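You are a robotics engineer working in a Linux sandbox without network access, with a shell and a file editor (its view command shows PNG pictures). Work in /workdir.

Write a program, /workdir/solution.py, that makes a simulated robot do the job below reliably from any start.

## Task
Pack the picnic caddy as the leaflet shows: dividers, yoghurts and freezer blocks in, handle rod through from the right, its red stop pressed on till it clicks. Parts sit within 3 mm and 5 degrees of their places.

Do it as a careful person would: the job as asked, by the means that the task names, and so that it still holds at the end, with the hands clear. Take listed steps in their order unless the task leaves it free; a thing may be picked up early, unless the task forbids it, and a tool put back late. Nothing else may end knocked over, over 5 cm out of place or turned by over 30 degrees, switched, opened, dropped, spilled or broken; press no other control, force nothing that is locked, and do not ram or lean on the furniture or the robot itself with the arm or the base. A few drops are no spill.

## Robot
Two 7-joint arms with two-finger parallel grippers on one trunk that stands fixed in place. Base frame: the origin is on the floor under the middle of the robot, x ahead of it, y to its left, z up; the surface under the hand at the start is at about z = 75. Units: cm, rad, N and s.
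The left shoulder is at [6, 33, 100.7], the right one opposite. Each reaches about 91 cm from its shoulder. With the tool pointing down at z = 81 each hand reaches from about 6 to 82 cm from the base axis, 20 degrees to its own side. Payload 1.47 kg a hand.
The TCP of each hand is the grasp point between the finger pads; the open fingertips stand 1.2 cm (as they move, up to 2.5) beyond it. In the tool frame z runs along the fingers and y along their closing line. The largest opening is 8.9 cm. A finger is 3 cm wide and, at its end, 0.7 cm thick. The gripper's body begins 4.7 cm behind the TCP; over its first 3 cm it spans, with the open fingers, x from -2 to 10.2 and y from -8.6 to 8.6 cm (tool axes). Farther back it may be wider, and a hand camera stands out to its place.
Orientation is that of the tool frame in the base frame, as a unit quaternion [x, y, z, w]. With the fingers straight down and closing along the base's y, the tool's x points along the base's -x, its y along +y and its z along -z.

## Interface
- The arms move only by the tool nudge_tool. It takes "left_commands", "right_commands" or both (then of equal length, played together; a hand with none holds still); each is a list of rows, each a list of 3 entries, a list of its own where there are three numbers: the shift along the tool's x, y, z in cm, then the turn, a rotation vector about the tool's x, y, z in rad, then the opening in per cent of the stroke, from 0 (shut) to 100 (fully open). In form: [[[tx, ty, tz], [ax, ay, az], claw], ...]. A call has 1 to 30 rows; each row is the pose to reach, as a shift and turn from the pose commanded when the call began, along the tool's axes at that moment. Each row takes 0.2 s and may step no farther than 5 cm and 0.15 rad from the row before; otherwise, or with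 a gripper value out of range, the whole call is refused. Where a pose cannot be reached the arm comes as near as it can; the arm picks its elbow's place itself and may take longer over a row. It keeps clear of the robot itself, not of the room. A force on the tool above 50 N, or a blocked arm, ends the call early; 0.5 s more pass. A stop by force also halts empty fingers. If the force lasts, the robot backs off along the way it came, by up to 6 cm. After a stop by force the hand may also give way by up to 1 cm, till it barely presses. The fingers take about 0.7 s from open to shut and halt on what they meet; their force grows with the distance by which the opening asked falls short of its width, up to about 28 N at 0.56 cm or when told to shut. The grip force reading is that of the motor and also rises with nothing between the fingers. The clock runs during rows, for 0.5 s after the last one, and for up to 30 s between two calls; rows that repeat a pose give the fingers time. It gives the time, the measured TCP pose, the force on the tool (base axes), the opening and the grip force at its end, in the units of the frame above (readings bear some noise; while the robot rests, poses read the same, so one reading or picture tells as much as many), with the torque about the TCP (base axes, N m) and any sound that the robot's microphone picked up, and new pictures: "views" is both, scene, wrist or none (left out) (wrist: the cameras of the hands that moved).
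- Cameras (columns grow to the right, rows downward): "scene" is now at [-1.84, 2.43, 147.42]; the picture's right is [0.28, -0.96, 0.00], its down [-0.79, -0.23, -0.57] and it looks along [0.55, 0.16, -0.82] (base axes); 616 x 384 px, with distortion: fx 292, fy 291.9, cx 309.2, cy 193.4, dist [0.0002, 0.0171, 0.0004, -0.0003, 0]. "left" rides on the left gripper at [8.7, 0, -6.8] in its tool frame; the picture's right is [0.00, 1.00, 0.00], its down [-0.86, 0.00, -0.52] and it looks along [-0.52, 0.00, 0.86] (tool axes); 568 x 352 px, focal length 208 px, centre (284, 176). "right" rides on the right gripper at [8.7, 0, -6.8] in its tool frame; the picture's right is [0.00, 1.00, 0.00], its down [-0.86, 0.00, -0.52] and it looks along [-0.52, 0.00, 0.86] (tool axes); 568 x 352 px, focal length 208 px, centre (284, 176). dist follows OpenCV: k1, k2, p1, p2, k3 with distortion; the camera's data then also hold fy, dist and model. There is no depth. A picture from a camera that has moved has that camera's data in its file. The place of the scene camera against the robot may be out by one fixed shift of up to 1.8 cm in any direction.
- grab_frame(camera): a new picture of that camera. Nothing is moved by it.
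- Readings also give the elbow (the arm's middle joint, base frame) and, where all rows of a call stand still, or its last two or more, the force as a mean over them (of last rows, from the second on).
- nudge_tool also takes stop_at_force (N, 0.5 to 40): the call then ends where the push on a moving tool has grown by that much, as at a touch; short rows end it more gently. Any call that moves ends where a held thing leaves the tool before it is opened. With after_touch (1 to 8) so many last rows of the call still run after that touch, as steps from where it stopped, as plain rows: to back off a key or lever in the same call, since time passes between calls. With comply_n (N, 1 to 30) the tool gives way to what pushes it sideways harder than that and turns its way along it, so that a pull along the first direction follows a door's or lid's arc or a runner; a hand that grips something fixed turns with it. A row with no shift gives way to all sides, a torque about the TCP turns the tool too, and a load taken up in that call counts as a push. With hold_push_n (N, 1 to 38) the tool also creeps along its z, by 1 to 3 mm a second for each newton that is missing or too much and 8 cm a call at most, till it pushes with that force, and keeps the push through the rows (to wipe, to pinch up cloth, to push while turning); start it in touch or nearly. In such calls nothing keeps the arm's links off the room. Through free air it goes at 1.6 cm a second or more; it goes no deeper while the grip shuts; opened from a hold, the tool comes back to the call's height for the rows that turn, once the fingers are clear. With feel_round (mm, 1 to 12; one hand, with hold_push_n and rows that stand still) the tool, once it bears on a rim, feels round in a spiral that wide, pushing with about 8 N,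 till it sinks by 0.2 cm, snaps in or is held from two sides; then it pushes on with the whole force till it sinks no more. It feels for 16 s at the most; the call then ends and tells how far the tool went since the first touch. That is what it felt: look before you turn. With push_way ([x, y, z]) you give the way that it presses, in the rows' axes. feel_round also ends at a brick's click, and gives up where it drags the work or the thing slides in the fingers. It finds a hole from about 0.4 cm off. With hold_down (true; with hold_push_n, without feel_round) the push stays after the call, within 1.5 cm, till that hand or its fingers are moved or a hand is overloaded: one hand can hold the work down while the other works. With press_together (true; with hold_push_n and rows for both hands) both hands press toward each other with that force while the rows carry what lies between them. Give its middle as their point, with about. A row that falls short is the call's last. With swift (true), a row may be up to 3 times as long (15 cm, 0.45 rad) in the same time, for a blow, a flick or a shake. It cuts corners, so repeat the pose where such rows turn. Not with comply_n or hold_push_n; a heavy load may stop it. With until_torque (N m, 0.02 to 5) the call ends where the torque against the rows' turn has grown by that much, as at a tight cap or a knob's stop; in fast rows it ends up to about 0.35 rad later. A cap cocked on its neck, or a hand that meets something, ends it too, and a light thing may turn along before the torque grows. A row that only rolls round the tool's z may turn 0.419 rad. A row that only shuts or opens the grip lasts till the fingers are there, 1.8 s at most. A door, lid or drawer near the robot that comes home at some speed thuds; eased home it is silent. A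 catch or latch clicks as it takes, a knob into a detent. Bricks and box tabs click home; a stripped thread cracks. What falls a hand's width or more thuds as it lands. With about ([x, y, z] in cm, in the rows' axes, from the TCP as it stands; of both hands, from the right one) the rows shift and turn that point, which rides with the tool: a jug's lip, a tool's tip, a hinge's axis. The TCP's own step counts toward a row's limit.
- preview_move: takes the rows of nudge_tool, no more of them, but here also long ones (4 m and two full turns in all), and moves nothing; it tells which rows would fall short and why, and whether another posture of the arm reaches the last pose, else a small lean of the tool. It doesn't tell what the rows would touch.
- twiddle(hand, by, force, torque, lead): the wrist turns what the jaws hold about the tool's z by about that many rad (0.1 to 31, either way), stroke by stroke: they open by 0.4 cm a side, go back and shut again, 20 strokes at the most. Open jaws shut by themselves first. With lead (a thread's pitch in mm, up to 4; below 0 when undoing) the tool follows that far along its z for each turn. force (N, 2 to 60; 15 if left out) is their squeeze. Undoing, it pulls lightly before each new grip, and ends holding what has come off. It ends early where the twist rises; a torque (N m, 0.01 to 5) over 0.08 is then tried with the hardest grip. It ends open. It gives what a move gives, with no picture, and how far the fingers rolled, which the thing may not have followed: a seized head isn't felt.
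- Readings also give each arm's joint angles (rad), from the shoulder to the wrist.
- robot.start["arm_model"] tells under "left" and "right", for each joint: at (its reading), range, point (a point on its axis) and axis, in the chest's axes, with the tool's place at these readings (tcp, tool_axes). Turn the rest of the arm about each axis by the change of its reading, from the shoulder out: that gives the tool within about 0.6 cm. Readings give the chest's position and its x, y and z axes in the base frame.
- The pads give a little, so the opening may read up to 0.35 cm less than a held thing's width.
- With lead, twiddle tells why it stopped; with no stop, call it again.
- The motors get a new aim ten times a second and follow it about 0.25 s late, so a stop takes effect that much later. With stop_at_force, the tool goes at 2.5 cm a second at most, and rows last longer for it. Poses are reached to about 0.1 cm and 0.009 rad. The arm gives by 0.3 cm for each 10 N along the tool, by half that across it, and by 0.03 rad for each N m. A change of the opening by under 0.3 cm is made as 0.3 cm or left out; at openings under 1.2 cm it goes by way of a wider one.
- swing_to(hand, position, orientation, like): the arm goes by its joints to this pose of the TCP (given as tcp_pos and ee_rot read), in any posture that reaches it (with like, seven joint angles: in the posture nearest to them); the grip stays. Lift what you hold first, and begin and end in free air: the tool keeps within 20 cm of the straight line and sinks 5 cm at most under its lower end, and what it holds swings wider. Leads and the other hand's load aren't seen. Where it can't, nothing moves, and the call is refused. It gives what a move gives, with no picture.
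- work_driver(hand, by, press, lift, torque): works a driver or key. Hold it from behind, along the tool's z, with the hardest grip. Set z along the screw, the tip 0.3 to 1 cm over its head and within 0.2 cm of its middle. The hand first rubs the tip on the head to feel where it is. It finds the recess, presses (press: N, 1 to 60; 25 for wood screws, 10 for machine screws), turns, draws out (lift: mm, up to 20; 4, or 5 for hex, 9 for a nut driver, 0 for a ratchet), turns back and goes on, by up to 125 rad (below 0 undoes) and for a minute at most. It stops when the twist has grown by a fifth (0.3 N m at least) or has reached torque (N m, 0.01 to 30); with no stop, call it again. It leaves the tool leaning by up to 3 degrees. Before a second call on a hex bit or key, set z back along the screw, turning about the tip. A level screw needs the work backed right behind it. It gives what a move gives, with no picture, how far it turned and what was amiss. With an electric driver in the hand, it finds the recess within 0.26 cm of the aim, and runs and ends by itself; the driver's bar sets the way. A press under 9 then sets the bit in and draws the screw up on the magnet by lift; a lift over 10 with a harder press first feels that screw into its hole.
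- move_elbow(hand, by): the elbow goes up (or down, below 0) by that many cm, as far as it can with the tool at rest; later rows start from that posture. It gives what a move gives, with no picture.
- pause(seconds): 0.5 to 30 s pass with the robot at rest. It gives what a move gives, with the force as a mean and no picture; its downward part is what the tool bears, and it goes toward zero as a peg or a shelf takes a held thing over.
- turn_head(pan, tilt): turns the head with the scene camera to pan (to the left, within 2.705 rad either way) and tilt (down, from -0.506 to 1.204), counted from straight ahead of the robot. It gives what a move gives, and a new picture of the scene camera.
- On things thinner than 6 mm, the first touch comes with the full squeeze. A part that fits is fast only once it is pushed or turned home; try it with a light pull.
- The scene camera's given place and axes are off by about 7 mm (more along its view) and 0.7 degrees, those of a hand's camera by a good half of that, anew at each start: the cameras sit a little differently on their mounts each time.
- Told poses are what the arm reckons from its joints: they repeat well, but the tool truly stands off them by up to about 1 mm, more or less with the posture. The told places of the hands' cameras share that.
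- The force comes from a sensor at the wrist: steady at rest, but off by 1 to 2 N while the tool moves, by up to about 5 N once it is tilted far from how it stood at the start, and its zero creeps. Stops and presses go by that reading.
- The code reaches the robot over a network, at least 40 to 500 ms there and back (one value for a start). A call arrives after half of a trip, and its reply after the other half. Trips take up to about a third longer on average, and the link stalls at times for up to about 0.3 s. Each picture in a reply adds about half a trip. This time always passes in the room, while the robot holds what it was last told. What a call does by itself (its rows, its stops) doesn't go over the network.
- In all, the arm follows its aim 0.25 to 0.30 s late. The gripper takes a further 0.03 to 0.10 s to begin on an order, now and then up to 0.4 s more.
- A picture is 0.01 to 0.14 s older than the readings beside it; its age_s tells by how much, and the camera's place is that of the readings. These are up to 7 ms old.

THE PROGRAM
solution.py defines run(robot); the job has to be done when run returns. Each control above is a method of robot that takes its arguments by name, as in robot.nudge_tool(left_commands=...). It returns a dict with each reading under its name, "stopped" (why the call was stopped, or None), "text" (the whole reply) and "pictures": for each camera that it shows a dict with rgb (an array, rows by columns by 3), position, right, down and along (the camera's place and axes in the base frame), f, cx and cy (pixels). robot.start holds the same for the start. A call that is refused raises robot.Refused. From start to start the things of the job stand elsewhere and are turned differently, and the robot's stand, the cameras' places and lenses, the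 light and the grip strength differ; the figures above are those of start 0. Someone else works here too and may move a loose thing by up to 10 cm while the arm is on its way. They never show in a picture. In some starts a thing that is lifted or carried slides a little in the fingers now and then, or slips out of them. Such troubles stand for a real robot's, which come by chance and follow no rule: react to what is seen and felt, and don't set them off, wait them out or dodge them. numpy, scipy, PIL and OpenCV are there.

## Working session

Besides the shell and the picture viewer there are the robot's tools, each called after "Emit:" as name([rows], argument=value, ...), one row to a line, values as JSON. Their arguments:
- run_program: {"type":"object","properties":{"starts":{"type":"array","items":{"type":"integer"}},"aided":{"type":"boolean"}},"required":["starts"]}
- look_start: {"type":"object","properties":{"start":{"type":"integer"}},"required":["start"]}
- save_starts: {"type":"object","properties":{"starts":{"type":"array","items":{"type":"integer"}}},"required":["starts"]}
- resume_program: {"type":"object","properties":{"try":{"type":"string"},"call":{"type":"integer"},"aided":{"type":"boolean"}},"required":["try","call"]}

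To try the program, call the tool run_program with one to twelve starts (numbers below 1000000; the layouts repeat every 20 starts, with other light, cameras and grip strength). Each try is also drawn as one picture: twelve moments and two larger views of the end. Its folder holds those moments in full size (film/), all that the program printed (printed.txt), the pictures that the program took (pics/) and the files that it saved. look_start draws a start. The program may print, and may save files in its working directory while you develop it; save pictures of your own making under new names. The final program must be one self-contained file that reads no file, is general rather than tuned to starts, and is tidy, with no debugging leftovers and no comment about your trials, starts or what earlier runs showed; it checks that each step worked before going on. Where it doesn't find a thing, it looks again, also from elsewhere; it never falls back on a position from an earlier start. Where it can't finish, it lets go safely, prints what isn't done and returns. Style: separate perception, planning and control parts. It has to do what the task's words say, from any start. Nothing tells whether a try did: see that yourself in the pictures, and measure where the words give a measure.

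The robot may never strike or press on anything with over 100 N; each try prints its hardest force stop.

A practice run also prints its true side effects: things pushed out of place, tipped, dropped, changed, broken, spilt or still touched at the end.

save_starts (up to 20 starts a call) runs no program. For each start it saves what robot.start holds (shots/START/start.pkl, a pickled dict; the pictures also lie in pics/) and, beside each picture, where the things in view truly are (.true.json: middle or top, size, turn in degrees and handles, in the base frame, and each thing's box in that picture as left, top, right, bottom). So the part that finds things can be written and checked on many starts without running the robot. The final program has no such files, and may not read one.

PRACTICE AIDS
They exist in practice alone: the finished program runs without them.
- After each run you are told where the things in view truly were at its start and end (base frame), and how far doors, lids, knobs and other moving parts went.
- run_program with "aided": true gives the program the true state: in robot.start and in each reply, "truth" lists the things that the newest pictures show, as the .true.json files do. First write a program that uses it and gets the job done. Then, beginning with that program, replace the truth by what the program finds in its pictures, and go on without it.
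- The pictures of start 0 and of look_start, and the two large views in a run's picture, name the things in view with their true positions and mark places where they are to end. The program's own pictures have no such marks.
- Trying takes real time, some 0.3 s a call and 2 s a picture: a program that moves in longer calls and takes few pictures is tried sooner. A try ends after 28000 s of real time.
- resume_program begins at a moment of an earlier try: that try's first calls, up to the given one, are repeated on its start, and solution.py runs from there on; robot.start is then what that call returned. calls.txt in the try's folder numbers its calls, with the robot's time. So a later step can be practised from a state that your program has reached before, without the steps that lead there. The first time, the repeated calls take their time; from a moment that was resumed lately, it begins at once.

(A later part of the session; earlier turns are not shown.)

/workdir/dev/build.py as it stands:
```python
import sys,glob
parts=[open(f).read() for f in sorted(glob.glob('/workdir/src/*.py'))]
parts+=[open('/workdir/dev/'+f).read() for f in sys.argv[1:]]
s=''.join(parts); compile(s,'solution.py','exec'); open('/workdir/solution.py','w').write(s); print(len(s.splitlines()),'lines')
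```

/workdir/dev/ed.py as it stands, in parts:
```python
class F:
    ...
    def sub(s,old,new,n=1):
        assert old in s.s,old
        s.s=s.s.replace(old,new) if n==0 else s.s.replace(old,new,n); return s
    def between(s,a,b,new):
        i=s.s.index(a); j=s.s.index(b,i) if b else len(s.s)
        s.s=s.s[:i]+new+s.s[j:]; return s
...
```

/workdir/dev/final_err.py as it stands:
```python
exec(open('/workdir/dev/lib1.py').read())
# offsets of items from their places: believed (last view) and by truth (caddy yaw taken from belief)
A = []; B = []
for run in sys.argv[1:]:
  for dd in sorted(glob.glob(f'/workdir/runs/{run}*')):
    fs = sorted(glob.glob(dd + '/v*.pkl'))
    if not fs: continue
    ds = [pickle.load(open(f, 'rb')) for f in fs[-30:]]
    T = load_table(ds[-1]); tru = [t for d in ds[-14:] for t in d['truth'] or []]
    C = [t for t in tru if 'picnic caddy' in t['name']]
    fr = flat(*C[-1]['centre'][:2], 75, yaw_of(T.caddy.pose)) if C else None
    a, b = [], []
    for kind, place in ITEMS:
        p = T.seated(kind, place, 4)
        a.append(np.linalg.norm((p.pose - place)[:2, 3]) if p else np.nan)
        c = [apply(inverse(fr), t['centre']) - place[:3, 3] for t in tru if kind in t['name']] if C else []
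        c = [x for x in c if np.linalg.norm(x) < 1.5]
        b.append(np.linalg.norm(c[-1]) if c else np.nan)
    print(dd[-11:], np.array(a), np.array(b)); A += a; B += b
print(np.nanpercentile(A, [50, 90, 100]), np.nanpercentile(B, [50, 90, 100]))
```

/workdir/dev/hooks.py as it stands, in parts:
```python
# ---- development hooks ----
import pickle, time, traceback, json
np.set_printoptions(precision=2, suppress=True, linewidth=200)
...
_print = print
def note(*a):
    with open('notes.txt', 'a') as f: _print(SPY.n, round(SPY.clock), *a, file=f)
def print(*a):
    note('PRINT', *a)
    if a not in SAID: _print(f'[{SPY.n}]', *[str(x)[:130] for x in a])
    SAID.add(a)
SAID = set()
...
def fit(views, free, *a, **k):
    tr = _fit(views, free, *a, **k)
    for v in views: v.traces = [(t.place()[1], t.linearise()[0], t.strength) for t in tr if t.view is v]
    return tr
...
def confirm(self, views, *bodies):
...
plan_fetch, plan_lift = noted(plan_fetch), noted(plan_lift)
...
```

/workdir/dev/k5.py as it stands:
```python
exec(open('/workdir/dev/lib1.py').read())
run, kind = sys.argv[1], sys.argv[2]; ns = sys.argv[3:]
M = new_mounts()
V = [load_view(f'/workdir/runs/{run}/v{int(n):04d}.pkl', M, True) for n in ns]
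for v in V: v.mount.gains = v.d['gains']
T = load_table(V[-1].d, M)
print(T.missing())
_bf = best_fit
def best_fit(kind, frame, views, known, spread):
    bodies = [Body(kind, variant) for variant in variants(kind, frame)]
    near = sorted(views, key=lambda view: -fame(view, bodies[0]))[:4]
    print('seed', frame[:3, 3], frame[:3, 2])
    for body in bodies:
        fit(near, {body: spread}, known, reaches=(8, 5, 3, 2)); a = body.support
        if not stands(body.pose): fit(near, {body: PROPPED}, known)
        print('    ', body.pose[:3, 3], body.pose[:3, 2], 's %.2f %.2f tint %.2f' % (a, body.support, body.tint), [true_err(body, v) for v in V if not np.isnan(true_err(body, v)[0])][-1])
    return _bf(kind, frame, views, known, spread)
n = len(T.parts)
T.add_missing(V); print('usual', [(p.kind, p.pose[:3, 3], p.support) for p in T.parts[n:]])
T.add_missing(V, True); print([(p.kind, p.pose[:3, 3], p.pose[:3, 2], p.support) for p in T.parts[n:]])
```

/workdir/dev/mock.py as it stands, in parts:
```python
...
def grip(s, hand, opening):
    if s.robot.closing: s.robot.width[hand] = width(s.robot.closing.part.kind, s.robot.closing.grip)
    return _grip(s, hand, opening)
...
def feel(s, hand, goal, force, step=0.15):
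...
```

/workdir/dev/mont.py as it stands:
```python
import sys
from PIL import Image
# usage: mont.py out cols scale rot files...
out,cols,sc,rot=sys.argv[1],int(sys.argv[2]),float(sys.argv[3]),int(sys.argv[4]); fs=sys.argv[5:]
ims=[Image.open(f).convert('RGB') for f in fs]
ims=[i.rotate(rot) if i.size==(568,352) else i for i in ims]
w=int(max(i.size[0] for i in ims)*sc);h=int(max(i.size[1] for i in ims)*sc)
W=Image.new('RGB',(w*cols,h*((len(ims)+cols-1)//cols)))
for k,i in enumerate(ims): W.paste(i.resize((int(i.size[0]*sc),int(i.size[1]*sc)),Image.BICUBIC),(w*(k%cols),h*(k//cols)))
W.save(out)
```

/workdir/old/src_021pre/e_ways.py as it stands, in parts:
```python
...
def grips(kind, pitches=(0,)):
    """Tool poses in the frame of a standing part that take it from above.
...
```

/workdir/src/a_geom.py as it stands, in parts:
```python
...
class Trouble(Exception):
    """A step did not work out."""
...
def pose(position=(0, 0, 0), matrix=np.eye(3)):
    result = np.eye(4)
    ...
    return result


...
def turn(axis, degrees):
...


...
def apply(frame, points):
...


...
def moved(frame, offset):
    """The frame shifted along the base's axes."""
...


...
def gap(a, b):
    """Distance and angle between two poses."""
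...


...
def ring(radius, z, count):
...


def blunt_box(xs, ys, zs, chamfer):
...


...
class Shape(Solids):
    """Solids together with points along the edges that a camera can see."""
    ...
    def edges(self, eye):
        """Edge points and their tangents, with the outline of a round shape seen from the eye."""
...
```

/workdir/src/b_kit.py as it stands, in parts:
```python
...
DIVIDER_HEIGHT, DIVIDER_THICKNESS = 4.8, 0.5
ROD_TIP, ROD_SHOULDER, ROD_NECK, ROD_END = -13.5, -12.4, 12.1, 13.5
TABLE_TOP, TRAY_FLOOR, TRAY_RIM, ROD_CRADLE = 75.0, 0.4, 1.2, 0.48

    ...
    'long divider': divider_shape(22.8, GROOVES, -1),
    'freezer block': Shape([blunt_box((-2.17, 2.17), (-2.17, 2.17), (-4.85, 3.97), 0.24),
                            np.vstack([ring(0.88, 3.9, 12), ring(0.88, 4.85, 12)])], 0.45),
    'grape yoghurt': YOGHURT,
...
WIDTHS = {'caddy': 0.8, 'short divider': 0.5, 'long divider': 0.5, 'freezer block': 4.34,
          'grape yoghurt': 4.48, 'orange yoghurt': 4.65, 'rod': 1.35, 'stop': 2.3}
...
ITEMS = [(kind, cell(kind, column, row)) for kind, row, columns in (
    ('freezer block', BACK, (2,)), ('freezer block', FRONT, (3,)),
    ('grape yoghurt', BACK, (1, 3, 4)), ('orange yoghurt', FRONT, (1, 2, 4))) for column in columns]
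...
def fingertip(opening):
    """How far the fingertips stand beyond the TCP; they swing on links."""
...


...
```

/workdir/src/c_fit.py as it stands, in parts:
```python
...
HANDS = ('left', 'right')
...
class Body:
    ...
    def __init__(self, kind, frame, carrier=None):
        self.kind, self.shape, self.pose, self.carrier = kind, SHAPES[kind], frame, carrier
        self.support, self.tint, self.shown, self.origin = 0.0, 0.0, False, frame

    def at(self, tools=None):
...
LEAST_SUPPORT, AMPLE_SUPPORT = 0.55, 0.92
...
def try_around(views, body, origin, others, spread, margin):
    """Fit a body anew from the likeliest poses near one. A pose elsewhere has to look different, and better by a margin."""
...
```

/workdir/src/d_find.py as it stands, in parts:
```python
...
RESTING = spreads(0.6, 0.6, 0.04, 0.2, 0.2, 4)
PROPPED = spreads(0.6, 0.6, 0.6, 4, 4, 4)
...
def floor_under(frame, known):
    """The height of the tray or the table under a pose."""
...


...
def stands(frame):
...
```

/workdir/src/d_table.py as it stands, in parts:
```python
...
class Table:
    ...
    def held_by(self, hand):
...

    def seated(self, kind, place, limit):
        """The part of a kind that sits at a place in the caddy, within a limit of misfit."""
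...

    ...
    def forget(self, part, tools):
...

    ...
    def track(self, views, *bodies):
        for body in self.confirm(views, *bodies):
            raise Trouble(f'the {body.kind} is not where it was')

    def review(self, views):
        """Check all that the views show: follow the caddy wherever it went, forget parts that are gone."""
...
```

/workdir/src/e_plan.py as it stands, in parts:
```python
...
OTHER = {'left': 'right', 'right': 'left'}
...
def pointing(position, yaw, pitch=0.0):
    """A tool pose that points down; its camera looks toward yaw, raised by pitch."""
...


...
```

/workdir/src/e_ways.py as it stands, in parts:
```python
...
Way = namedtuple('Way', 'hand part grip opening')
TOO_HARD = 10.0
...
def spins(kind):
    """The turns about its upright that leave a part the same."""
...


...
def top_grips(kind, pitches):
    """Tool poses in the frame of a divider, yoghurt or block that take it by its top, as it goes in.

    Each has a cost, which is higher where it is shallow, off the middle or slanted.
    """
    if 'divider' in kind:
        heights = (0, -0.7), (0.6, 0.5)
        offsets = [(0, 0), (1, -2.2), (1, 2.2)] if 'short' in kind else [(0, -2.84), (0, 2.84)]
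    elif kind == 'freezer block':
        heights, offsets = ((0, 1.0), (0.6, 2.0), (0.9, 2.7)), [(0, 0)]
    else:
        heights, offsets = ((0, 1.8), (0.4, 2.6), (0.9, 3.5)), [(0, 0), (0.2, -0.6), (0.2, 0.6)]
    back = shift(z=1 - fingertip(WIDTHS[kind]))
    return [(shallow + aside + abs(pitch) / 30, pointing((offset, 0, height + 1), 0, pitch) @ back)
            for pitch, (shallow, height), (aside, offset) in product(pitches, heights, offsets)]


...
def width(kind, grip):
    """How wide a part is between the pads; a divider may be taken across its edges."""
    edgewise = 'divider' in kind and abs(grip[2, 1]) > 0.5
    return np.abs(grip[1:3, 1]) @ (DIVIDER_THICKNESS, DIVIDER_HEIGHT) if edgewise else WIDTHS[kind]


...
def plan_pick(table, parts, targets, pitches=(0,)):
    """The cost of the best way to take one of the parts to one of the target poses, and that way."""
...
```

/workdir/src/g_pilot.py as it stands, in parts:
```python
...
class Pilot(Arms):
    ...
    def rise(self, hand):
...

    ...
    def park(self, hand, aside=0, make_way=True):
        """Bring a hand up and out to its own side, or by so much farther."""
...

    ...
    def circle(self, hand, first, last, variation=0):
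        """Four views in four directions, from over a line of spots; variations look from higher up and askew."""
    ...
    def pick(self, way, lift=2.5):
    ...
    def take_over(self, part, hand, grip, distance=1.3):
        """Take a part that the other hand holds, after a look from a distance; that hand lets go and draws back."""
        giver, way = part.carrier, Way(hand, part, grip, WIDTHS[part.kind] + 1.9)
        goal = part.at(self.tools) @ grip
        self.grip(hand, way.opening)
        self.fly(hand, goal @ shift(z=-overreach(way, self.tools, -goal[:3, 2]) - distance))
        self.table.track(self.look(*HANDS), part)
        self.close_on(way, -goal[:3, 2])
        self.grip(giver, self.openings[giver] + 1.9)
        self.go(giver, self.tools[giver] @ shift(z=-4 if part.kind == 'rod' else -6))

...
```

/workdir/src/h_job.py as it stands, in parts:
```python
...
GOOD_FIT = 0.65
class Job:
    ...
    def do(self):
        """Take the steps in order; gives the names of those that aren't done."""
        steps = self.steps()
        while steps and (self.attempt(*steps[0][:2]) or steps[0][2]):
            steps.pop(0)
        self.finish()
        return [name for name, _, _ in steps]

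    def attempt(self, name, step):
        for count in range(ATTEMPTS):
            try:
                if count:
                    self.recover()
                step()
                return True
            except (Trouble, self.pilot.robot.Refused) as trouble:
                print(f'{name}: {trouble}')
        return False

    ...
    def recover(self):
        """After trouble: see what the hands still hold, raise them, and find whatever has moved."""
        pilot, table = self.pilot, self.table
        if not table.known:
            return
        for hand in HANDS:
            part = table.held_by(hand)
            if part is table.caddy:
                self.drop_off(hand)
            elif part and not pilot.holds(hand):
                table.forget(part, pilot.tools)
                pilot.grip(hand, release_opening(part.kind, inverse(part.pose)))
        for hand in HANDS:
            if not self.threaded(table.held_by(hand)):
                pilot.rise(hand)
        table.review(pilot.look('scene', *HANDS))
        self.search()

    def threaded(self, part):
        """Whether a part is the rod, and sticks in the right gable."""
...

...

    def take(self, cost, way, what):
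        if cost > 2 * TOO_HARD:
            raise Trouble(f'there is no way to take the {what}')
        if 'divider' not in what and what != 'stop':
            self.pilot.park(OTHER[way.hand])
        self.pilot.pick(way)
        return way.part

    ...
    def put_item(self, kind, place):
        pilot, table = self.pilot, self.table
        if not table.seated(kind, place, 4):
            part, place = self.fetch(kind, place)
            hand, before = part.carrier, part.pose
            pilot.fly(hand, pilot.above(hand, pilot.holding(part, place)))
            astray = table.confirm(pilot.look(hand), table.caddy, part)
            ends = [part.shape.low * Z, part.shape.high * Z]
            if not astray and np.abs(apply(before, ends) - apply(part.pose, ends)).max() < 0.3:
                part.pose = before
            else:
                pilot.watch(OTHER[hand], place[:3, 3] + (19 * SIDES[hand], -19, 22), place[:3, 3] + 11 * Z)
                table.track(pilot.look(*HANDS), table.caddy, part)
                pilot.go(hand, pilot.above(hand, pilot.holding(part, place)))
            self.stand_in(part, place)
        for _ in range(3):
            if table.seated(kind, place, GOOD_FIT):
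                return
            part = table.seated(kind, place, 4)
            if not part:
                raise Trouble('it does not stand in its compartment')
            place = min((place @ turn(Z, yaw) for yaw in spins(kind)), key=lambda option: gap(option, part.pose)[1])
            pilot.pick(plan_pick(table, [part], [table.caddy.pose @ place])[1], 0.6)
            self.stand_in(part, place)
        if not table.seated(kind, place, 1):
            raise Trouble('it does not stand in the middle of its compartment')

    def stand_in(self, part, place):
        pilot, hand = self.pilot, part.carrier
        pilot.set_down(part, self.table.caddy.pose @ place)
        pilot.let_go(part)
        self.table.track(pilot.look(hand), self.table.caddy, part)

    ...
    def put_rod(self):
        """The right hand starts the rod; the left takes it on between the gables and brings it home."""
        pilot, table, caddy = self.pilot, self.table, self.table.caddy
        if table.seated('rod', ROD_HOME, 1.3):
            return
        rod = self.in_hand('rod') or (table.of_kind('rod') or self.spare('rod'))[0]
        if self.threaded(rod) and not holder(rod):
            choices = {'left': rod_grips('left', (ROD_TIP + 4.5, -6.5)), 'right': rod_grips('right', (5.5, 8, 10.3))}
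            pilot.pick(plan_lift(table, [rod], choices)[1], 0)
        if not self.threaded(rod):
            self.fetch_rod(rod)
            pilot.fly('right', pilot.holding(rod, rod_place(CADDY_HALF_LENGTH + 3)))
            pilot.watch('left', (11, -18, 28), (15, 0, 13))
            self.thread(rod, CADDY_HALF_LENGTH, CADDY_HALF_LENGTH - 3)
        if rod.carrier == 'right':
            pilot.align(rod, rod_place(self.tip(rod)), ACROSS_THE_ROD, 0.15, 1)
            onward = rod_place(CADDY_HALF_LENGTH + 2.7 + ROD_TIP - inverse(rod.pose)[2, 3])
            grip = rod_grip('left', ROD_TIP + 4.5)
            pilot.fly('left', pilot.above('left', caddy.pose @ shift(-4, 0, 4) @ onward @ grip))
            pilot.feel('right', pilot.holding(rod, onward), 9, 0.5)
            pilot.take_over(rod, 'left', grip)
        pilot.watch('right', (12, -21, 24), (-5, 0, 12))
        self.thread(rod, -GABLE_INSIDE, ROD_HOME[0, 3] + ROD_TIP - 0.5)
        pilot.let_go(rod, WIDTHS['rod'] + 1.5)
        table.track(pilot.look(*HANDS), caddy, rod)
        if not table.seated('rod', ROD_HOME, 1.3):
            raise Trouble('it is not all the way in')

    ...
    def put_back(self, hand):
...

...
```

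```bash
cd /workdir; export OMP_NUM_THREADS=1 OPENBLAS_NUM_THREADS=1; cp -r src old/src_021; cat > /tmp/e1.py <<'EOF'
import sys; sys.path.insert(0,'dev'); from ed import F
with F('src/d_find.py') as f:
    f.sub("""    for body in bodies:
        fit(near, {body: spread}, known, reaches=(8, 5, 3, 2))
        if 0.4 < body.support < AMPLE_SUPPORT and (kind == 'rod' or 'divider' in kind):
            try_around(near, body, body.pose, known, spread, 0.0)
""", """    for body in bodies:
        fit(near, {body: spread}, known, reaches=(8, 5, 3, 2))
        if 0.4 < body.support < AMPLE_SUPPORT and ('divider' in kind or not stands(body.origin)):
            try_around(near, body, body.origin if spread is PROPPED else body.pose, known, spread, 0.0)
""")
with F('src/c_fit.py') as f:
    f.sub("""        self.support, self.tint, self.shown, self.origin = 0.0, 0.0, False, frame
""", """        self.origin = frame
        self.support, self.tint, self.shown = 0.0, 0.0, False
        self.doubts, self.corrections = 0, 0
""")
with F('src/d_table.py') as f:
    f.sub("""        for body in self.confirm(views, *bodies):
            raise Trouble(f'the {body.kind} is not where it was')
""", """        astray = self.confirm(views, *bodies)
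        for body in bodies:
            body.doubts = body.doubts + 1 if body in astray else 0
        if astray:
            raise Trouble(f'the {astray[0].kind} is not where it was')
""")
with F('src/b_kit.py') as f:
    f.sub("TABLE_TOP, TRAY_FLOOR", "CAP_FOOT, CAP_WIDTH = 3.97, 1.76\nTABLE_TOP, TRAY_FLOOR")
    f.sub("""Shape([blunt_box((-2.17, 2.17), (-2.17, 2.17), (-4.85, 3.97), 0.24),
                            np.vstack([ring(0.88, 3.9, 12), ring(0.88, 4.85, 12)])], 0.45),""",
    """Shape([blunt_box((-2.17, 2.17), (-2.17, 2.17), (-4.85, CAP_FOOT), 0.24),
                            np.vstack([ring(CAP_WIDTH / 2, z, 12) for z in (3.9, 4.85)])], 0.45),""")
with F('src/e_ways.py') as f:
    f.sub("""    return [(shallow + aside + abs(pitch) / 30, pointing((offset, 0, height + 1), 0, pitch) @ back)
            for pitch, (shallow, height), (aside, offset) in product(pitches, heights, offsets)]
""", """    grips = [(shallow + aside + abs(pitch) / 30, pointing((offset, 0, height + 1), 0, pitch) @ back)
             for pitch, (shallow, height), (aside, offset) in product(pitches, heights, offsets)]
    if kind == 'freezer block' and 0 in pitches:
        grips.append((3.0, pointing((0, 0, CAP_FOOT + 0.2 + fingertip(CAP_WIDTH)), 0)))
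    return grips
""")
    f.sub('''    """How wide a part is between the pads; a divider may be taken across its edges."""
    edgewise = 'divider' in kind and abs(grip[2, 1]) > 0.5
    return np.abs(grip[1:3, 1]) @ (DIVIDER_THICKNESS, DIVIDER_HEIGHT) if edgewise else WIDTHS[kind]
''', '''    """How wide a part is between the pads; a divider may be taken across its edges, and a block by its cap."""
    if 'divider' in kind and abs(grip[2, 1]) > 0.5:
        return np.abs(grip[1:3, 1]) @ (DIVIDER_THICKNESS, DIVIDER_HEIGHT)
    by_the_cap = kind == 'freezer block' and apply(grip, fingertip(CAP_WIDTH) * Z)[2] > CAP_FOOT
    return CAP_WIDTH if by_the_cap else WIDTHS[kind]
''')
with F('src/g_pilot.py') as f:
    f.sub("Way(hand, part, grip, WIDTHS[part.kind] + 1.9)", "Way(hand, part, grip, width(part.kind, grip) + 1.9)")
with F('src/h_job.py') as f:
    f.sub("""            except (Trouble, self.pilot.robot.Refused) as trouble:
                print(f'{name}: {trouble}')""", """            except Exception as trouble:
                print(f'{name}: {trouble}')""")
    f.sub("""            except (Trouble, self.pilot.robot.Refused) as trouble:
                print(f'clearing up: {trouble}')""", """            except Exception as trouble:
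                print(f'clearing up: {trouble}')""")
    f.sub("""        for hand in HANDS:
            if not self.threaded(table.held_by(hand)):
                pilot.rise(hand)
""", """        for hand in HANDS:
            part = table.held_by(hand)
            if not self.threaded(part):
                pilot.rise(hand)
                if part and part.doubts > 1:
                    self.put_back(hand)
                    table.forget(part, None)
""")
    f.sub("""    def take(self, cost, way, what):
        if cost > 2 * TOO_HARD:
            raise Trouble(f'there is no way to take the {what}')
        if 'divider' not in what and what != 'stop':
            self.pilot.park(OTHER[way.hand])
        self.pilot.pick(way)
""", """    def take(self, cost, way, what, lift=2.5):
        if cost > 2 * TOO_HARD:
            raise Trouble(f'there is no way to take the {what}')
        if 'divider' not in what and what != 'stop':
            self.pilot.park(OTHER[way.hand])
        self.pilot.pick(way, lift)
""")
    f.sub("pilot.pick(plan_lift(table, [rod], choices)[1], 0)", "self.take(*plan_lift(table, [rod], choices), 'rod', 0)")
    f.between("        for _ in range(3):\n            if table.seated(kind, place, GOOD_FIT):", "    def stand_in(self, part, place):", '''        while self.correct(kind, place):
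            pass
        if not table.seated(kind, place, 1):
            raise Trouble('it does not stand in the middle of its compartment')

    def correct(self, kind, place):
        """Lift an item that is a little off its place and set it down again, a few times at most; tells if so."""
        table, part = self.table, self.table.seated(kind, place, 4)
        if not part or part.corrections > 2 or table.seated(kind, place, GOOD_FIT):
            return False
        part.corrections += 1
        place = min((place @ turn(Z, yaw) for yaw in spins(kind)), key=lambda option: gap(option, part.pose)[1])
        cost, way = plan_pick(table, [part], [table.caddy.pose @ place])
        if cost < TOO_HARD:
            self.stand_in(self.take(cost, way, kind, 0.6), place)
        return cost < TOO_HARD

''')
    f.sub("""        for _ in range(3):
            pilot.park(OTHER[hand])
            table.review(pilot.circle(hand, middle, middle))
            if all(table.seated(kind, place, GOOD_FIT) for kind, place in ITEMS):
                return
""", """        for limit in (GOOD_FIT, GOOD_FIT, 1):
            pilot.park(OTHER[hand])
            table.review(pilot.circle(hand, middle, middle))
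            if all(table.seated(kind, place, limit) for kind, place in ITEMS):
                return
""")
with F('dev/hooks.py') as f:
    f.sub("""    note('PRINT', *a)
""", """    note('PRINT', *a)
    if sys.exc_info()[0] and sys.exc_info()[0] is not Trouble: note(traceback.format_exc()); _print('EXC', sys.exc_info()[0].__name__)
""")
    f.sub("import pickle, time, traceback, json", "import pickle, time, traceback, json, sys")
EOF
python /tmp/e1.py; cat dev/ed.py; grep -n "def stand_in" -B3 -A8 src/h_job.py; python dev/k5.py 021_start13 grape 219 221 223 225 | tail -1;  python dev/k5.py 021_start13 grape 131 133 135 137 | tail -1; cat dev/drop.py
```

```text
class F:
    def __init__(s,name): s.p='/workdir/'+name; s.s=open(s.p).read()
    def sub(s,old,new,n=1):
        assert old in s.s,old
        s.s=s.s.replace(old,new) if n==0 else s.s.replace(old,new,n); return s
    def between(s,a,b,new):
        i=s.s.index(a); j=s.s.index(b,i) if b else len(s.s)
        s.s=s.s[:i]+new+s.s[j:]; return s
    def __enter__(s): return s
    def __exit__(s,t,*a):
        if t is None: open(s.p,'w').write(s.s)
251-            self.stand_in(self.take(cost, way, kind, 0.6), place)
252-        return cost < TOO_HARD
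253-
254:    def stand_in(self, part, place):
255-        pilot, hand = self.pilot, part.carrier
256-        pilot.set_down(part, self.table.caddy.pose @ place)
257-        pilot.let_go(part)
258-        self.table.track(pilot.look(hand), self.table.caddy, part)
259-
260-    def inspect(self):
261-        """Look at the packed caddy from all sides, and put right whatever is off its place."""
262-        pilot, table = self.pilot, self.table
[('grape yoghurt', array([ 38.28, -35.08,  77.04]), array([-0.88, -0.48,  0.01]), 0.8726890326390464)]
[('grape yoghurt', array([ 39.75, -34.78,  77.1 ]), array([-0.83, -0.56,  0.03]), 0.827964961995759)]

# ---- development: emulated slips ----
DROP = dict(kinds=None, p=0.6, most=4, skip=())
RNG = np.random.default_rng(int(time.time()))
_pick = Pilot.pick
DROPS = []
def pick(self, way, lift=2.5):
    _pick(self, way, lift)
    hand, part = way.hand, way.part
    fresh = not any(k == part.kind and n == len([p for p in self.table.of_kind(k) if p.carrier is self.table.caddy]) for k, n in DROPS)
    if lift < 2 or not fresh or len(DROPS) >= DROP['most'] or not any(k in part.kind for k in DROP['kinds']) or RNG.random() > DROP['p']: return
    DROPS.append((part.kind, len([p for p in self.table.of_kind(part.kind) if p.carrier is self.table.caddy])))
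    t = self.tools[hand]; h = RNG.uniform(0.5, 5); a = RNG.uniform(0, 6.28); tilt = RNG.uniform(*DROP.get('tilt', (0, 22)))
    goal = pose(t[:3, 3] + h * Z, turn((np.cos(a), np.sin(a), 0), tilt) @ t)
    note('DROP', part.kind, round(h, 1), round(tilt))
    self.go(hand, goal); asked = self.asked[hand]
    self.grip(hand, self.openings[hand] + 1.6); self.go(hand, moved(goal, 5 * Z)); self.grip(hand, asked)
    self.check_hold(hand)
Pilot.pick = pick
_steps = Job.steps
Job.steps = lambda s: [st for st in _steps(s) if not any(k in st[0] for k in DROP['skip'])]
```

```bash
cd /workdir; export OMP_NUM_THREADS=1 OPENBLAS_NUM_THREADS=1; cat > /tmp/e1.py <<'EOF'
import sys; sys.path.insert(0,'dev'); from ed import F
with F('src/d_find.py') as f:
    f.sub("""        if not stands(body.pose):
            fit(near, {body: PROPPED}, known)
    return max(bodies, key=merit)
""", """        if not stands(body.pose):
            fit(near, {body: PROPPED}, known)
            lowest = min(apply(body.pose, body.shape.skeleton), key=lambda point: point[2])
            sunk = floor_under(pose(lowest), known) - lowest[2]
            if sunk > 0.2:
                body.pose = moved(body.pose, sunk * Z)
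                fit(near, {body: RESTING}, known)
    return max(bodies, key=merit)
""")
with F('src/h_job.py') as f:
    f.sub("""        if not table.seated(kind, place, 1):
            raise Trouble('it does not stand in the middle of its compartment')
""", """        if not table.seated(kind, place, 4):
            raise Trouble('it does not stand in its compartment')
""")
    f.sub("""        return [name for name, _, _ in steps]
""", """        askew = [kind for kind, place in ITEMS if self.table.seated(kind, place, 4) and not self.table.seated(kind, place, 1)]
        return [name for name, _, _ in steps] + [f'centre the {kind}' for kind in askew]
""")
EOF
python /tmp/e1.py; python dev/k5.py 021_start13 grape 219 221 223 225 | tail -1;  python dev/k5.py 021_start13 grape 131 133 135 137 | tail -1; cat dev/allmock.sh; time bash dev/allmock.sh | cut -c1-200
```

```text
[('grape yoghurt', array([ 38.36, -35.07,  77.67]), array([-0.88, -0.48,  0.05]), 0.8846766037939561)]
[('grape yoghurt', array([ 39.76, -34.79,  77.66]), array([-0.83, -0.56,  0.03]), 0.8865995875738684)]
export OMP_NUM_THREADS=1 OPENBLAS_NUM_THREADS=1
cd /workdir; python dev/mock.py 0 1 2 3 4 5 6 7 8 9 > /tmp/mock_a.txt 2>&1 & python dev/mock.py 10 11 12 13 14 15 16 17 18 19 > /tmp/mock_b.txt 2>&1; wait; cat /tmp/mock_a.txt /tmp/mock_b.txt
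0 calls 280 [] gap 1.73  block, -strain -1.35 he kit, room -0.05 top on, hands 1.50 ivider, 27 cL*6 sL sL sL lL fL fR gL gL gR oL oL oR rL rR*2 rL*6 sL
1 calls 267 [] gap 0.93  block, -strain -1.54 he kit, room -0.05 top on, hands 1.50 ivider, 26 sL sL sL lL fL fR gL gL gL oL oL oR rL rR*4 rL*8 sL
2 calls 264 [] gap 0.97 oghurt, -strain -1.05 oghurt, room -0.05 top on, hands 1.50 ivider, 58 sL sL sL lL fR/24 fR gL gR/12 gR/12 oL oL/12 oR rL rR*3 rL*7 sL
3 calls 277 [] gap 2.12  block, -strain -1.25 he kit, room -0.05 top on, hands 1.50 ivider, 27 cL*9 sL sL sL lL fL fR gL gL gR oL oL oR rL rR*1 rL*5 sL
4 calls 278 [] gap 0.79 ivider, -strain -0.82 oghurt, room -0.05 top on, hands 0.31 ivider, 41 cL*5 sL sL sL lL fL/12 fR/12 gL gL gL/24 oL oL oL rL rR*1 rL*5 sL
5 calls 266 [] gap 1.23 he rod, -strain -1.12 he kit, room -0.05 top on, hands 0.61 he rod, 37 sL sL sL lL fR fR gL gR gR oL oR oR rL rR*6 rL*10 sL
6 calls 276 [] gap 2.80 he rod, -strain -1.50 he kit, room -0.05 top on, hands 1.50 ivider, 25 cL*13 sL sL sL lL fR fR gR gR gR oR oR oR rL rR*5 rL*9 sL
7 calls 269 [] gap 1.23 he rod, -strain -0.89 he kit, room -0.05 top on, hands 0.61 he rod, 48 sL sL sL lL fR/24 fR gL gL/12 gL/24 oL oL oR rL rR*6 rL*10 sL
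8 calls 276 [] gap 2.71 he rod, -strain -0.88 he kit, room -0.05 top on, hands 1.50 ivider, 27 cL*6 sL sL sL lL fR fR gL gR gR oL oR oR rL rR*2 rL*6 sL
9 calls 266 [] gap 1.49  block, -strain -1.20 he kit, room -0.05 top on, hands 1.50 ivider, 26 sL sL sL lL fL fR gL gL gL oL oL oL rL rR*6 rL*10 sL
10 calls 276 [] gap 1.75 he rod, -strain -1.52 he kit, room -0.05 top on, hands 1.05 he rod, 26 cL*6 sL sL sL lL fR fR gR gR gR oR oR oR rL rR*2 rL*6 sL
11 calls 277 [] gap 1.86  block, -strain -1.28 he kit, room -0.05 top on, hands 1.50 ivider, 25 cL*9 sL sL sL lL fL fL gL gL gL oL oL oL rL rR*1 rL*5 sL
12 calls 277 [] gap 0.96 top on, -strain -1.08 he kit, room -0.05 top on, hands 0.61 he rod, 26 cL*12 sL sL sL lL fR fR gL gR gR oL oR oR rL rR*4 rL*8 sL
13 calls 267 [] gap 1.71 ivider, -strain -0.78 he kit, room -0.05 top on, hands 1.50 ivider, 26 sL sL sL lL fR fR gL gR gR oL oR oR rL rR*5 rL*9 sL
14 calls 257 [] gap 0.79 ivider, -strain -1.12 he kit, room -0.05 top on, hands 0.31 ivider, 41 sL sL sL lL fR fR gL gR gR oL oL oL rR rL*7 sL
15 calls 267 [] gap 1.23 he rod, -strain -1.26 he kit, room -0.05 top on, hands 0.61 he rod, 50 sL sL sL lL fR/24 fR gL gR/12 gR/12 oL oL oR rL rR*1 rL*5 sL
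16 calls 273 [] gap 2.27 he rod, -strain -1.01 he kit, room -0.05 top on, hands 1.50 ivider, 43 cL*8 sL sL sL lL fR fR gL gR gR oL oL oL rL rR*1 rL*5 sL
17 calls 280 [] gap 1.23 he rod, -strain -1.10 he kit, room -0.05 top on, hands 0.61 he rod, 27 cL*10 sL sL sL lL fR fR gL gR gR oL oR oR rL rR*2 rL*6 sL
18 calls 282 [] gap 1.70 ivider, -strain -1.26 he kit, room -0.05 top on, hands 1.50 ivider, 27 cL*7 sL sL sL lL fL/12 fR gL gL gR oL oL oR rL rR*-0 rL*4 sL
19 calls 280 [] gap 1.23 he rod, -strain -1.11 he kit, room -0.05 top on, hands 0.61 he rod, 26 cL*7 sL sL sL lL fR fR gL gR gR oL oR oR rL rR*3 rL*7 sL
real	5m42.235s
user	10m55.855s
sys	0m0.244s
```

```bash
cd /workdir; python dev/build.py hooks.py; cp -r src old/src_022
```

```text
2439 lines
```

Emit:
run_program(starts=[42,47,44,35], aided=true)

```text
start 42: the program ran to its end; ended at 972 s after 432 calls; force stops 0; side effects: none; picture: runs/022_start42/film.png
truly, at the start (base frame, cm): wooden picnic caddy middle [60.6, 9.9, 82.8], turned -88.0 degrees; short divider middle [56.7, 48.9, 77.8], turned -93.0 degrees; short divider middle [56.0, 34.1, 77.8], turned -93.0 degrees; short divider middle [51.7, 49.1, 77.8], turned -93.0 degrees; long divider middle [61.1, 41.2, 77.8], turned -93.0 degrees; handle rod middle [45.9, 42.0, 77.0], turned -77.0 degrees; sealed grape yoghurt middle [57.7, -11.0, 80.3], turned -87.0 degrees; sealed grape yoghurt middle [58.1, -18.5, 80.3], turned -87.0 degrees; sealed grape yoghurt middle [58.4, -26.1, 80.3], turned -87.0 degrees; blue freezer block middle [58.8, -33.7, 80.2], turned -87.0 degrees; sealed orange yoghurt middle [48.5, -11.4, 80.3], turned -87.0 degrees; sealed orange yoghurt middle [48.9, -19.0, 80.3], turned -87.0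 degrees; sealed orange yoghurt middle [49.2, -26.6, 80.3], turned -87.0 degrees; blue freezer block middle [49.6, -34.2, 80.2], turned -87.0 degrees; red end stop middle [50.6, 34.3, 76.3], turned -93.0 degrees; right caddy tray middle [53.6, -22.6, 75.6], turned -87.0 degrees
truly, at the end (base frame, cm): wooden picnic caddy middle [60.7, 10.1, 82.8], turned -87.0 degrees; short divider middle [60.8, 10.1, 78.1], turned 3.0 degrees; short divider middle [60.5, 15.7, 78.1], turned 3.0 degrees; short divider middle [61.0, 4.4, 78.1], turned 3.0 degrees; long divider middle [60.8, 10.0, 78.1], turned 93.0 degrees; handle rod middle [60.8, 9.9, 88.9], turned 0.0 degrees; sealed grape yoghurt middle [63.3, 18.6, 80.6], turned -88.0 degrees; sealed grape yoghurt middle [63.7, 7.4, 80.6], turned -88.0 degrees; sealed grape yoghurt middle [64.0, 1.6, 80.6], turned -88.0 degrees; blue freezer block middle [63.5, 13.2, 80.5], turned -89.0 degrees; sealed orange yoghurt middle [57.7, 18.5, 80.6], turned -87.0 degrees; sealed orange yoghurt middle [57.8, 12.9, 80.6], turned -88.0 degrees; sealed orange yoghurt middle [58.3, 1.4, 80.6], turned -88.0 degrees; blue freezer block middle [58.1, 7.2, 80.5], turned -87.0 degrees; red end stop middle [60.2, 23.1, 88.9], turned 3.0 degrees; left caddy tray middle [53.1, 41.6, 75.9], turned -93.0 degrees
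[432] The caddy is packed.
calls 432 clock 972

start 47: the program ran to its end; ended at 812 s after 421 calls; force stops 0; side effects: none; picture: runs/022_start47/film.png
truly, at the start (base frame, cm): wooden picnic caddy middle [59.6, 10.9, 82.8], turned -95.0 degrees; short divider middle [52.3, 48.3, 77.8], turned -89.0 degrees; short divider middle [52.6, 33.5, 77.8], turned -89.0 degrees; short divider middle [47.3, 48.2, 77.8], turned -89.0 degrees; long divider middle [57.2, 41.0, 77.8], turned -89.0 degrees; handle rod middle [42.0, 40.7, 77.0], turned -73.0 degrees; sealed grape yoghurt middle [53.5, -8.3, 80.3], turned -90.0 degrees; sealed grape yoghurt middle [53.5, -15.9, 80.3], turned -90.0 degrees; sealed grape yoghurt middle [53.5, -23.5, 80.3], turned -90.0 degrees; blue freezer block middle [53.5, -31.1, 80.2], turned -90.0 degrees; sealed orange yoghurt middle [44.3, -8.3, 80.3], turned -90.0 degrees; sealed orange yoghurt middle [44.3, -15.9, 80.3], turned -90.0 degrees; sealed orange yoghurt middle [44.3, -23.5, 80.3], turned -90.0 degrees; blue freezer block middle [44.3, -31.1, 80.2], turned -90.0 degrees; red end stop middle [47.2, 33.4, 76.3], turned -89.0 degrees; right caddy tray middle [48.9, -19.7, 75.6], turned -90.0 degrees
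truly, at the end (base frame, cm): wooden picnic caddy middle [59.7, 11.0, 82.8], turned -95.0 degrees; short divider middle [59.7, 11.0, 78.1], turned -5.0 degrees; short divider middle [60.2, 16.7, 78.1], turned -5.0 degrees; short divider middle [59.3, 5.3, 78.1], turned -5.0 degrees; long divider middle [59.8, 11.0, 78.1], turned 85.0 degrees; handle rod middle [59.7, 10.8, 88.9], turned 175.0 degrees; sealed grape yoghurt middle [63.4, 19.1, 80.6], turned -95.0 degrees; sealed grape yoghurt middle [62.4, 7.9, 80.6], turned -96.0 degrees; sealed grape yoghurt middle [61.9, 2.3, 80.6], turned -95.0 degrees; blue freezer block middle [56.5, 8.5, 80.5], turned -92.0 degrees; sealed orange yoghurt middle [57.7, 19.8, 80.6], turned -95.0 degrees; sealed orange yoghurt middle [57.2, 14.0, 80.6], turned -95.0 degrees; sealed orange yoghurt middle [56.2, 2.8, 80.6], turned -96.0 degrees; blue freezer block middle [62.9, 13.6, 80.5], turned -98.0 degrees; red end stop middle [60.9, 24.0, 88.9], turned -5.0 degrees; left caddy tray middle [49.3, 40.9, 75.9], turned -89.0 degrees
[421] The caddy is packed.
calls 421 clock 812

start 44: the program ran to its end; ended at 1146 s after 524 calls; force stops 0; side effects: none; picture: runs/022_start44/film.png
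truly, at the start (base frame, cm): wooden picnic caddy middle [58.8, 17.0, 82.8], turned -170.0 degrees; short divider middle [56.6, 64.2, 77.8], turned -89.0 degrees; short divider middle [57.0, 49.4, 77.8], turned -89.0 degrees; short divider middle [51.6, 64.1, 77.8], turned -89.0 degrees; long divider middle [61.6, 57.0, 77.8], turned -89.0 degrees; handle rod middle [46.4, 56.6, 77.0], turned -73.0 degrees; sealed grape yoghurt middle [59.1, 1.4, 80.3], turned -90.0 degrees; sealed grape yoghurt middle [59.1, -6.2, 80.3], turned -90.0 degrees; sealed grape yoghurt middle [59.1, -13.8, 80.3], turned -90.0 degrees; blue freezer block middle [59.1, -21.4, 80.2], turned -90.0 degrees; sealed orange yoghurt middle [49.9, 1.4, 80.3], turned -90.0 degrees; sealed orange yoghurt middle [49.9, -6.2, 80.3], turned -90.0 degrees; sealed orange yoghurt middle [49.9, -13.8, 80.3], turned -90.0 degrees; blue freezer block middle [49.9, -21.4, 80.2], turned -90.0 degrees; red end stop middle [51.6, 49.3, 76.3], turned -89.0 degrees; right caddy tray middle [54.5, -10.0, 75.6], turned -90.0 degrees
truly, at the end (base frame, cm): wooden picnic caddy middle [59.0, 19.6, 82.8], turned -89.0 degrees; short divider middle [58.9, 25.3, 78.1], turned 1.0 degrees; short divider middle [59.0, 19.6, 78.1], turned 1.0 degrees; short divider middle [59.2, 13.9, 78.1], turned 1.0 degrees; long divider middle [59.0, 19.6, 78.1], turned 91.0 degrees; handle rod middle [59.0, 19.4, 88.9], turned 1.0 degrees; sealed grape yoghurt middle [61.8, 28.3, 80.6], turned -89.0 degrees; sealed grape yoghurt middle [61.9, 16.9, 80.6], turned -91.0 degrees; sealed grape yoghurt middle [62.1, 11.1, 80.6], turned -85.0 degrees; blue freezer block middle [56.3, 16.8, 80.5], turned -88.0 degrees; sealed orange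 yoghurt middle [56.0, 27.9, 80.6], turned -90.0 degrees; sealed orange yoghurt middle [56.2, 22.4, 80.6], turned -90.0 degrees; sealed orange yoghurt middle [56.4, 11.0, 80.6], turned -89.0 degrees; blue freezer block middle [61.8, 22.6, 80.5], turned -88.0 degrees; red end stop middle [58.7, 32.6, 88.9], turned 1.0 degrees; left caddy tray middle [53.5, 56.8, 75.9], turned -89.0 degrees
[524] The caddy is packed.
calls 524 clock 1146

start 35: the program ran to its end; ended at 937 s after 557 calls; force stops 0; side effects: none; picture: runs/022_start35/film.png
truly, at the start (base frame, cm): wooden picnic caddy middle [59.4, 10.6, 82.8], turned -92.0 degrees; short divider middle [56.9, 50.7, 77.8], turned -88.0 degrees; short divider middle [57.3, 35.9, 77.8], turned -88.0 degrees; short divider middle [51.9, 50.6, 77.8], turned -88.0 degrees; long divider middle [61.9, 43.5, 77.8], turned -88.0 degrees; handle rod middle [46.7, 43.0, 77.0], turned -72.0 degrees; sealed grape yoghurt middle [59.1, -8.6, 80.3], turned -90.0 degrees; sealed grape yoghurt middle [59.1, -16.2, 80.3], turned -90.0 degrees; sealed grape yoghurt middle [59.1, -23.8, 80.3], turned -90.0 degrees; blue freezer block middle [59.1, -31.4, 80.2], turned -90.0 degrees; sealed orange yoghurt middle [49.9, -8.6, 80.3], turned -90.0 degrees; sealed orange yoghurt middle [49.9, -16.2, 80.3], turned -90.0 degrees; sealed orange yoghurt middle [49.9, -23.8, 80.3], turned -90.0 degrees; blue freezer block middle [49.9, -31.4, 80.2], turned -90.0 degrees; red end stop middle [52.0, 35.8, 76.3], turned -88.0 degrees; right caddy tray middle [54.5, -20.0, 75.6], turned -90.0 degrees
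truly, at the end (base frame, cm): wooden picnic caddy middle [59.4, 10.8, 82.8], turned -93.0 degrees; short divider middle [59.5, 10.8, 78.1], turned -3.0 degrees; short divider middle [59.7, 16.5, 78.1], turned -3.0 degrees; short divider middle [59.2, 5.1, 78.1], turned -3.0 degrees; long divider middle [59.4, 10.7, 78.1], turned 87.0 degrees; handle rod middle [59.4, 10.6, 88.9], turned -3.0 degrees; sealed grape yoghurt middle [62.7, 19.0, 80.6], turned -93.0 degrees; sealed grape yoghurt middle [62.2, 7.7, 80.6], turned -94.0 degrees; sealed grape yoghurt middle [61.9, 2.2, 80.6], turned -93.0 degrees; blue freezer block middle [56.5, 8.1, 80.5], turned -92.0 degrees; sealed orange yoghurt middle [57.1, 19.4, 80.6], turned -94.0 degrees; sealed orange yoghurt middle [56.8, 13.8, 80.6], turned -92.0 degrees; sealed orange yoghurt middle [56.3, 2.5, 80.6], turned -86.0 degrees; blue freezer block middle [62.4, 13.4, 80.5], turned -93.0 degrees; red end stop middle [60.1, 23.8, 88.9], turned -3.0 degrees; left caddy tray middle [53.9, 43.2, 75.9], turned -88.0 degrees
[61] put in the short divider: it does not sit in its place
[212] put in the short divider: it does not go into its grooves
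[557] The caddy is packed.
calls 557 clock 937
```

```bash
cd /workdir; export OMP_NUM_THREADS=1 OPENBLAS_NUM_THREADS=1; python dev/final_err.py 022; for s in 35 42 44 47; do echo $s $(grep -c "  grip " runs/022_start$s/notes.txt) $(grep -c "feel.* 3 True" runs/022_start$s/notes.txt); done; awk '$1>=28 && $1<=75' runs/022_start35/notes.txt | cut -c1-200 | grep -v "orange yoghurt s"
```

```text
022_start35 [0.08 0.08 0.15 0.1  0.07 0.13 0.13 0.19] [0.12 0.09 0.19 0.16 0.08 0.14 0.11 0.16]
022_start42 [0.17 0.1  0.14 0.08 0.07 0.16 0.09 0.06] [0.18 0.15 0.11 0.06 0.08 0.03 0.06 0.1 ]
022_start44 [0.1  0.1  0.17 0.08 0.08 0.15 0.16 0.13] [0.17 0.14 0.21 0.12 0.08 0.09 0.17 0.07]
022_start47 [0.14 0.16 0.13 0.07 0.14 0.08 0.05 0.13] [0.13 0.15 0.17 0.13 0.14 0.09 0.08 0.1 ]
[0.11 0.16 0.19] [0.12 0.17 0.21]
35 16 16
42 18 0
44 22 3
47 16 3
28 78   see l | short divider s0.97 d0.06/0.0 err[ 0.04 -0.03  0.02] tilt 0
30 81   feel left 7 False short [-0.02  0.04 -0.  ] [ 0.  -0.3  0.4]
31 82   grip left short divider asked 0 got 0.48 26.8
38 98   see l+r | caddy s0.95 d0.03/0.1 err[ 0.06 -0.05  0.08] tilt 0 | short divider@l s0.97 d0.08/0.5 err[-0.    0.01  0.06] tilt 0
39 101   feel left 6 False short [0.02 0.04 0.01] [-0.1 -0.1  0.1]
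41 101   see l+r | caddy s0.97 d0.02/0.0 err[ 0.03 -0.04  0.07] tilt 0 | short divider@l s0.95 d0.02/0.5 err[-0.01 -0.04  0.05] tilt 1
44 102   see l+r | caddy s0.98 d0.01/0.0 err[ 0.03 -0.05  0.09] tilt 0 | short divider@l s0.93 d0.03/0.1 err[-0.04  0.02 -0.03] tilt 0
45 105   feel left 3 True short [0.01 0.   0.42] [-0.3 -0.3  0.1]
48 106   see l+r | caddy s0.97 d0.01/0.0 err[ 0.04 -0.04  0.09] tilt 0 | short divider@l s0.94 d0.01/0.2 err[-0.04  0.03  0.03] tilt 0
51 108   see l+r | caddy s0.98 d0.01/0.0 err[ 0.04 -0.05  0.09] tilt 0 | short divider@l s0.94 d0.01/0.3 err[-0.03 -0.04  0.02] tilt 0
54 109   see l+r | caddy s0.98 d0.00/0.0 err[ 0.04 -0.05  0.09] tilt 0 | short divider@l s0.95 d0.03/0.2 err[-0.03 -0.04  0.02] tilt 0
56 114   feel left 3 False short [ 0.05 -0.04  0.05] [ 0.3 -0.1 -0.2]
57 120   feel left 5 True short [ 0.06 -0.05  0.38] [-0.2 -0.1  0.4]
57 120   rest short divider in caddy [-5.81  0.02  3.08] [0. 0. 1.] 0.95
61 123   see l+r | caddy s0.97 d0.25/0.3 err[-0.03 -0.1   0.11] tilt 0 | short divider s0.76 d0.39/0.1 err[-0.15 -0.51  0.16] tilt 0
61 123 PRINT put in the short divider: it does not sit in its place
61 123 RECOVER
65 125   see s+l+r | caddy s0.96 d0.04/0.2 err[-0.03 -0.06  0.12] tilt 0
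65 125   plan short divider 5.34 left [56.83 50.8  77.82] tool z [ 0. -0. -1.] grip [0.   0.   1.81] yaw 92 open 2.2 0.8s
68 135   see l | short divider s0.93 d0.16/0.6 err[-0.02 -0.06  0.01] tilt 0
70 139   feel left 7 False short [-0.02  0.02  0.03] [-0.2 -0.4 -0.1]
71 141   grip left short divider asked 0 got 0.48 26.9
75 148   see l+r | caddy s0.93 d0.01/0.1 err[-0.04 -0.07  0.11] tilt 0 | short divider@l s0.96 d0.10/0.3 err[-0.04 -0.01  0.05] tilt 0
```

```bash
cd /workdir; d=runs/022_start35; python dev/mont.py /tmp/m.png 2 0.65 0 $d/o0060.jpg $d/o0061.jpg; awk '$1==65' $d/notes.txt | tr '|' '\n' | grep divider | cut -c1-100; awk '$1>=75 && $1<=260' $d/notes.txt | grep -E "feel|STEP|PRINT|rest" | cut -c1-100 | head -50
```

```text
 long divider s0.87 d0.10/0.2 err[-0.1   0.09 -0.02] tilt 0 
 short divider s0.87 d0.10/0.1 err[-0.12 -0.46  0.25] tilt 0 
 short divider s0.91 d0.02/0.4 err[-0.07  0.1   0.02] tilt 0 
 short divider s1.00 d0.05/0.3 err[-0.07  0.08 -0.01] tilt 0 
65 125   plan short divider 5.34 left [56.83 50.8  77.82] tool z [ 0. -0. -1.] grip [0.   0.   1.81]
76 151   feel left 6 False short [ 0.05 -0.    0.03] [-0.2 -0.1 -0.1]
86 158   feel left 3 True short [0.04 0.02 0.65] [0.2 0.  0.2]
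93 163   feel left 3 True short [0.06 0.   0.68] [-0.2 -0.1  0.4]
104 171   feel left 3 True short [0.07 0.   0.59] [-0.2  0.1  1. ]
111 176   feel left 3 True short [ 0.03 -0.02  0.54] [ 0.2 -0.1  0.6]
118 181   feel left 3 True short [-0.02 -0.04  0.57] [-0.1  0.3  0.8]
129 189   feel left 3 True short [ 0.04 -0.02  0.63] [0.2 0.1 0.4]
139 196   feel left 3 True short [ 0.07 -0.01  0.57] [ 0.1 -0.1  0.7]
150 204   feel left 3 True short [ 0.03 -0.04  0.67] [0.1 0.2 0.2]
157 209   feel left 3 True short [ 0.03 -0.03  0.65] [ 0.  -0.1  0.7]
168 217   feel left 3 True short [ 0.03 -0.04  0.56] [0.3 0.1 0.3]
175 222   feel left 3 True short [-0.07 -0.05  0.66] [ 0.1 -0.1  0.2]
182 228   feel left 3 True short [-0.06 -0.06  0.65] [0.2 0.1 0.3]
189 233   feel left 3 True short [ 0.02 -0.03  0.6 ] [-0.1  0.1  0.2]
200 241   feel left 3 True short [ 0.04 -0.08  0.64] [-0.1  0.   0.6]
211 248   feel left 3 True short [ 0.05 -0.02  0.65] [-0.5  0.1  0.8]
212 249 PRINT put in the short divider: it does not go into its grooves
216 251 STEP put in the short divider
221 261   feel left 6 False short [ 0.05 -0.02  0.  ] [ 0.  -0.1 -0.3]
230 267   feel left 3 False short [ 0.01  0.   -0.05] [-0.1  0.  -0.4]
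231 273   feel left 5 True short [0.   0.02 0.41] [-0.1  0.1  0.4]
231 273   rest short divider in caddy [-0.01 -0.01  3.11] [ 0. -0.  1.] 0.96
235 276 STEP put in the short divider
241 289   feel left 7 False short [-0.    0.   -0.03] [ 0.2 -0.1 -0.2]
248 303   feel left 6 False short [-0.   -0.06 -0.01] [ 0.2  0.5 -0.5]
258 310   feel left 3 False short [-0.05  0.01  0.02] [ 0.4 -0.1 -0.2]
259 317   feel left 5 True short [ 0.04 -0.02  0.42] [-0.2  0.4  0.5]
259 317   rest short divider in caddy [5.66 0.07 3.12] [0. 0. 1.] 0.93
```

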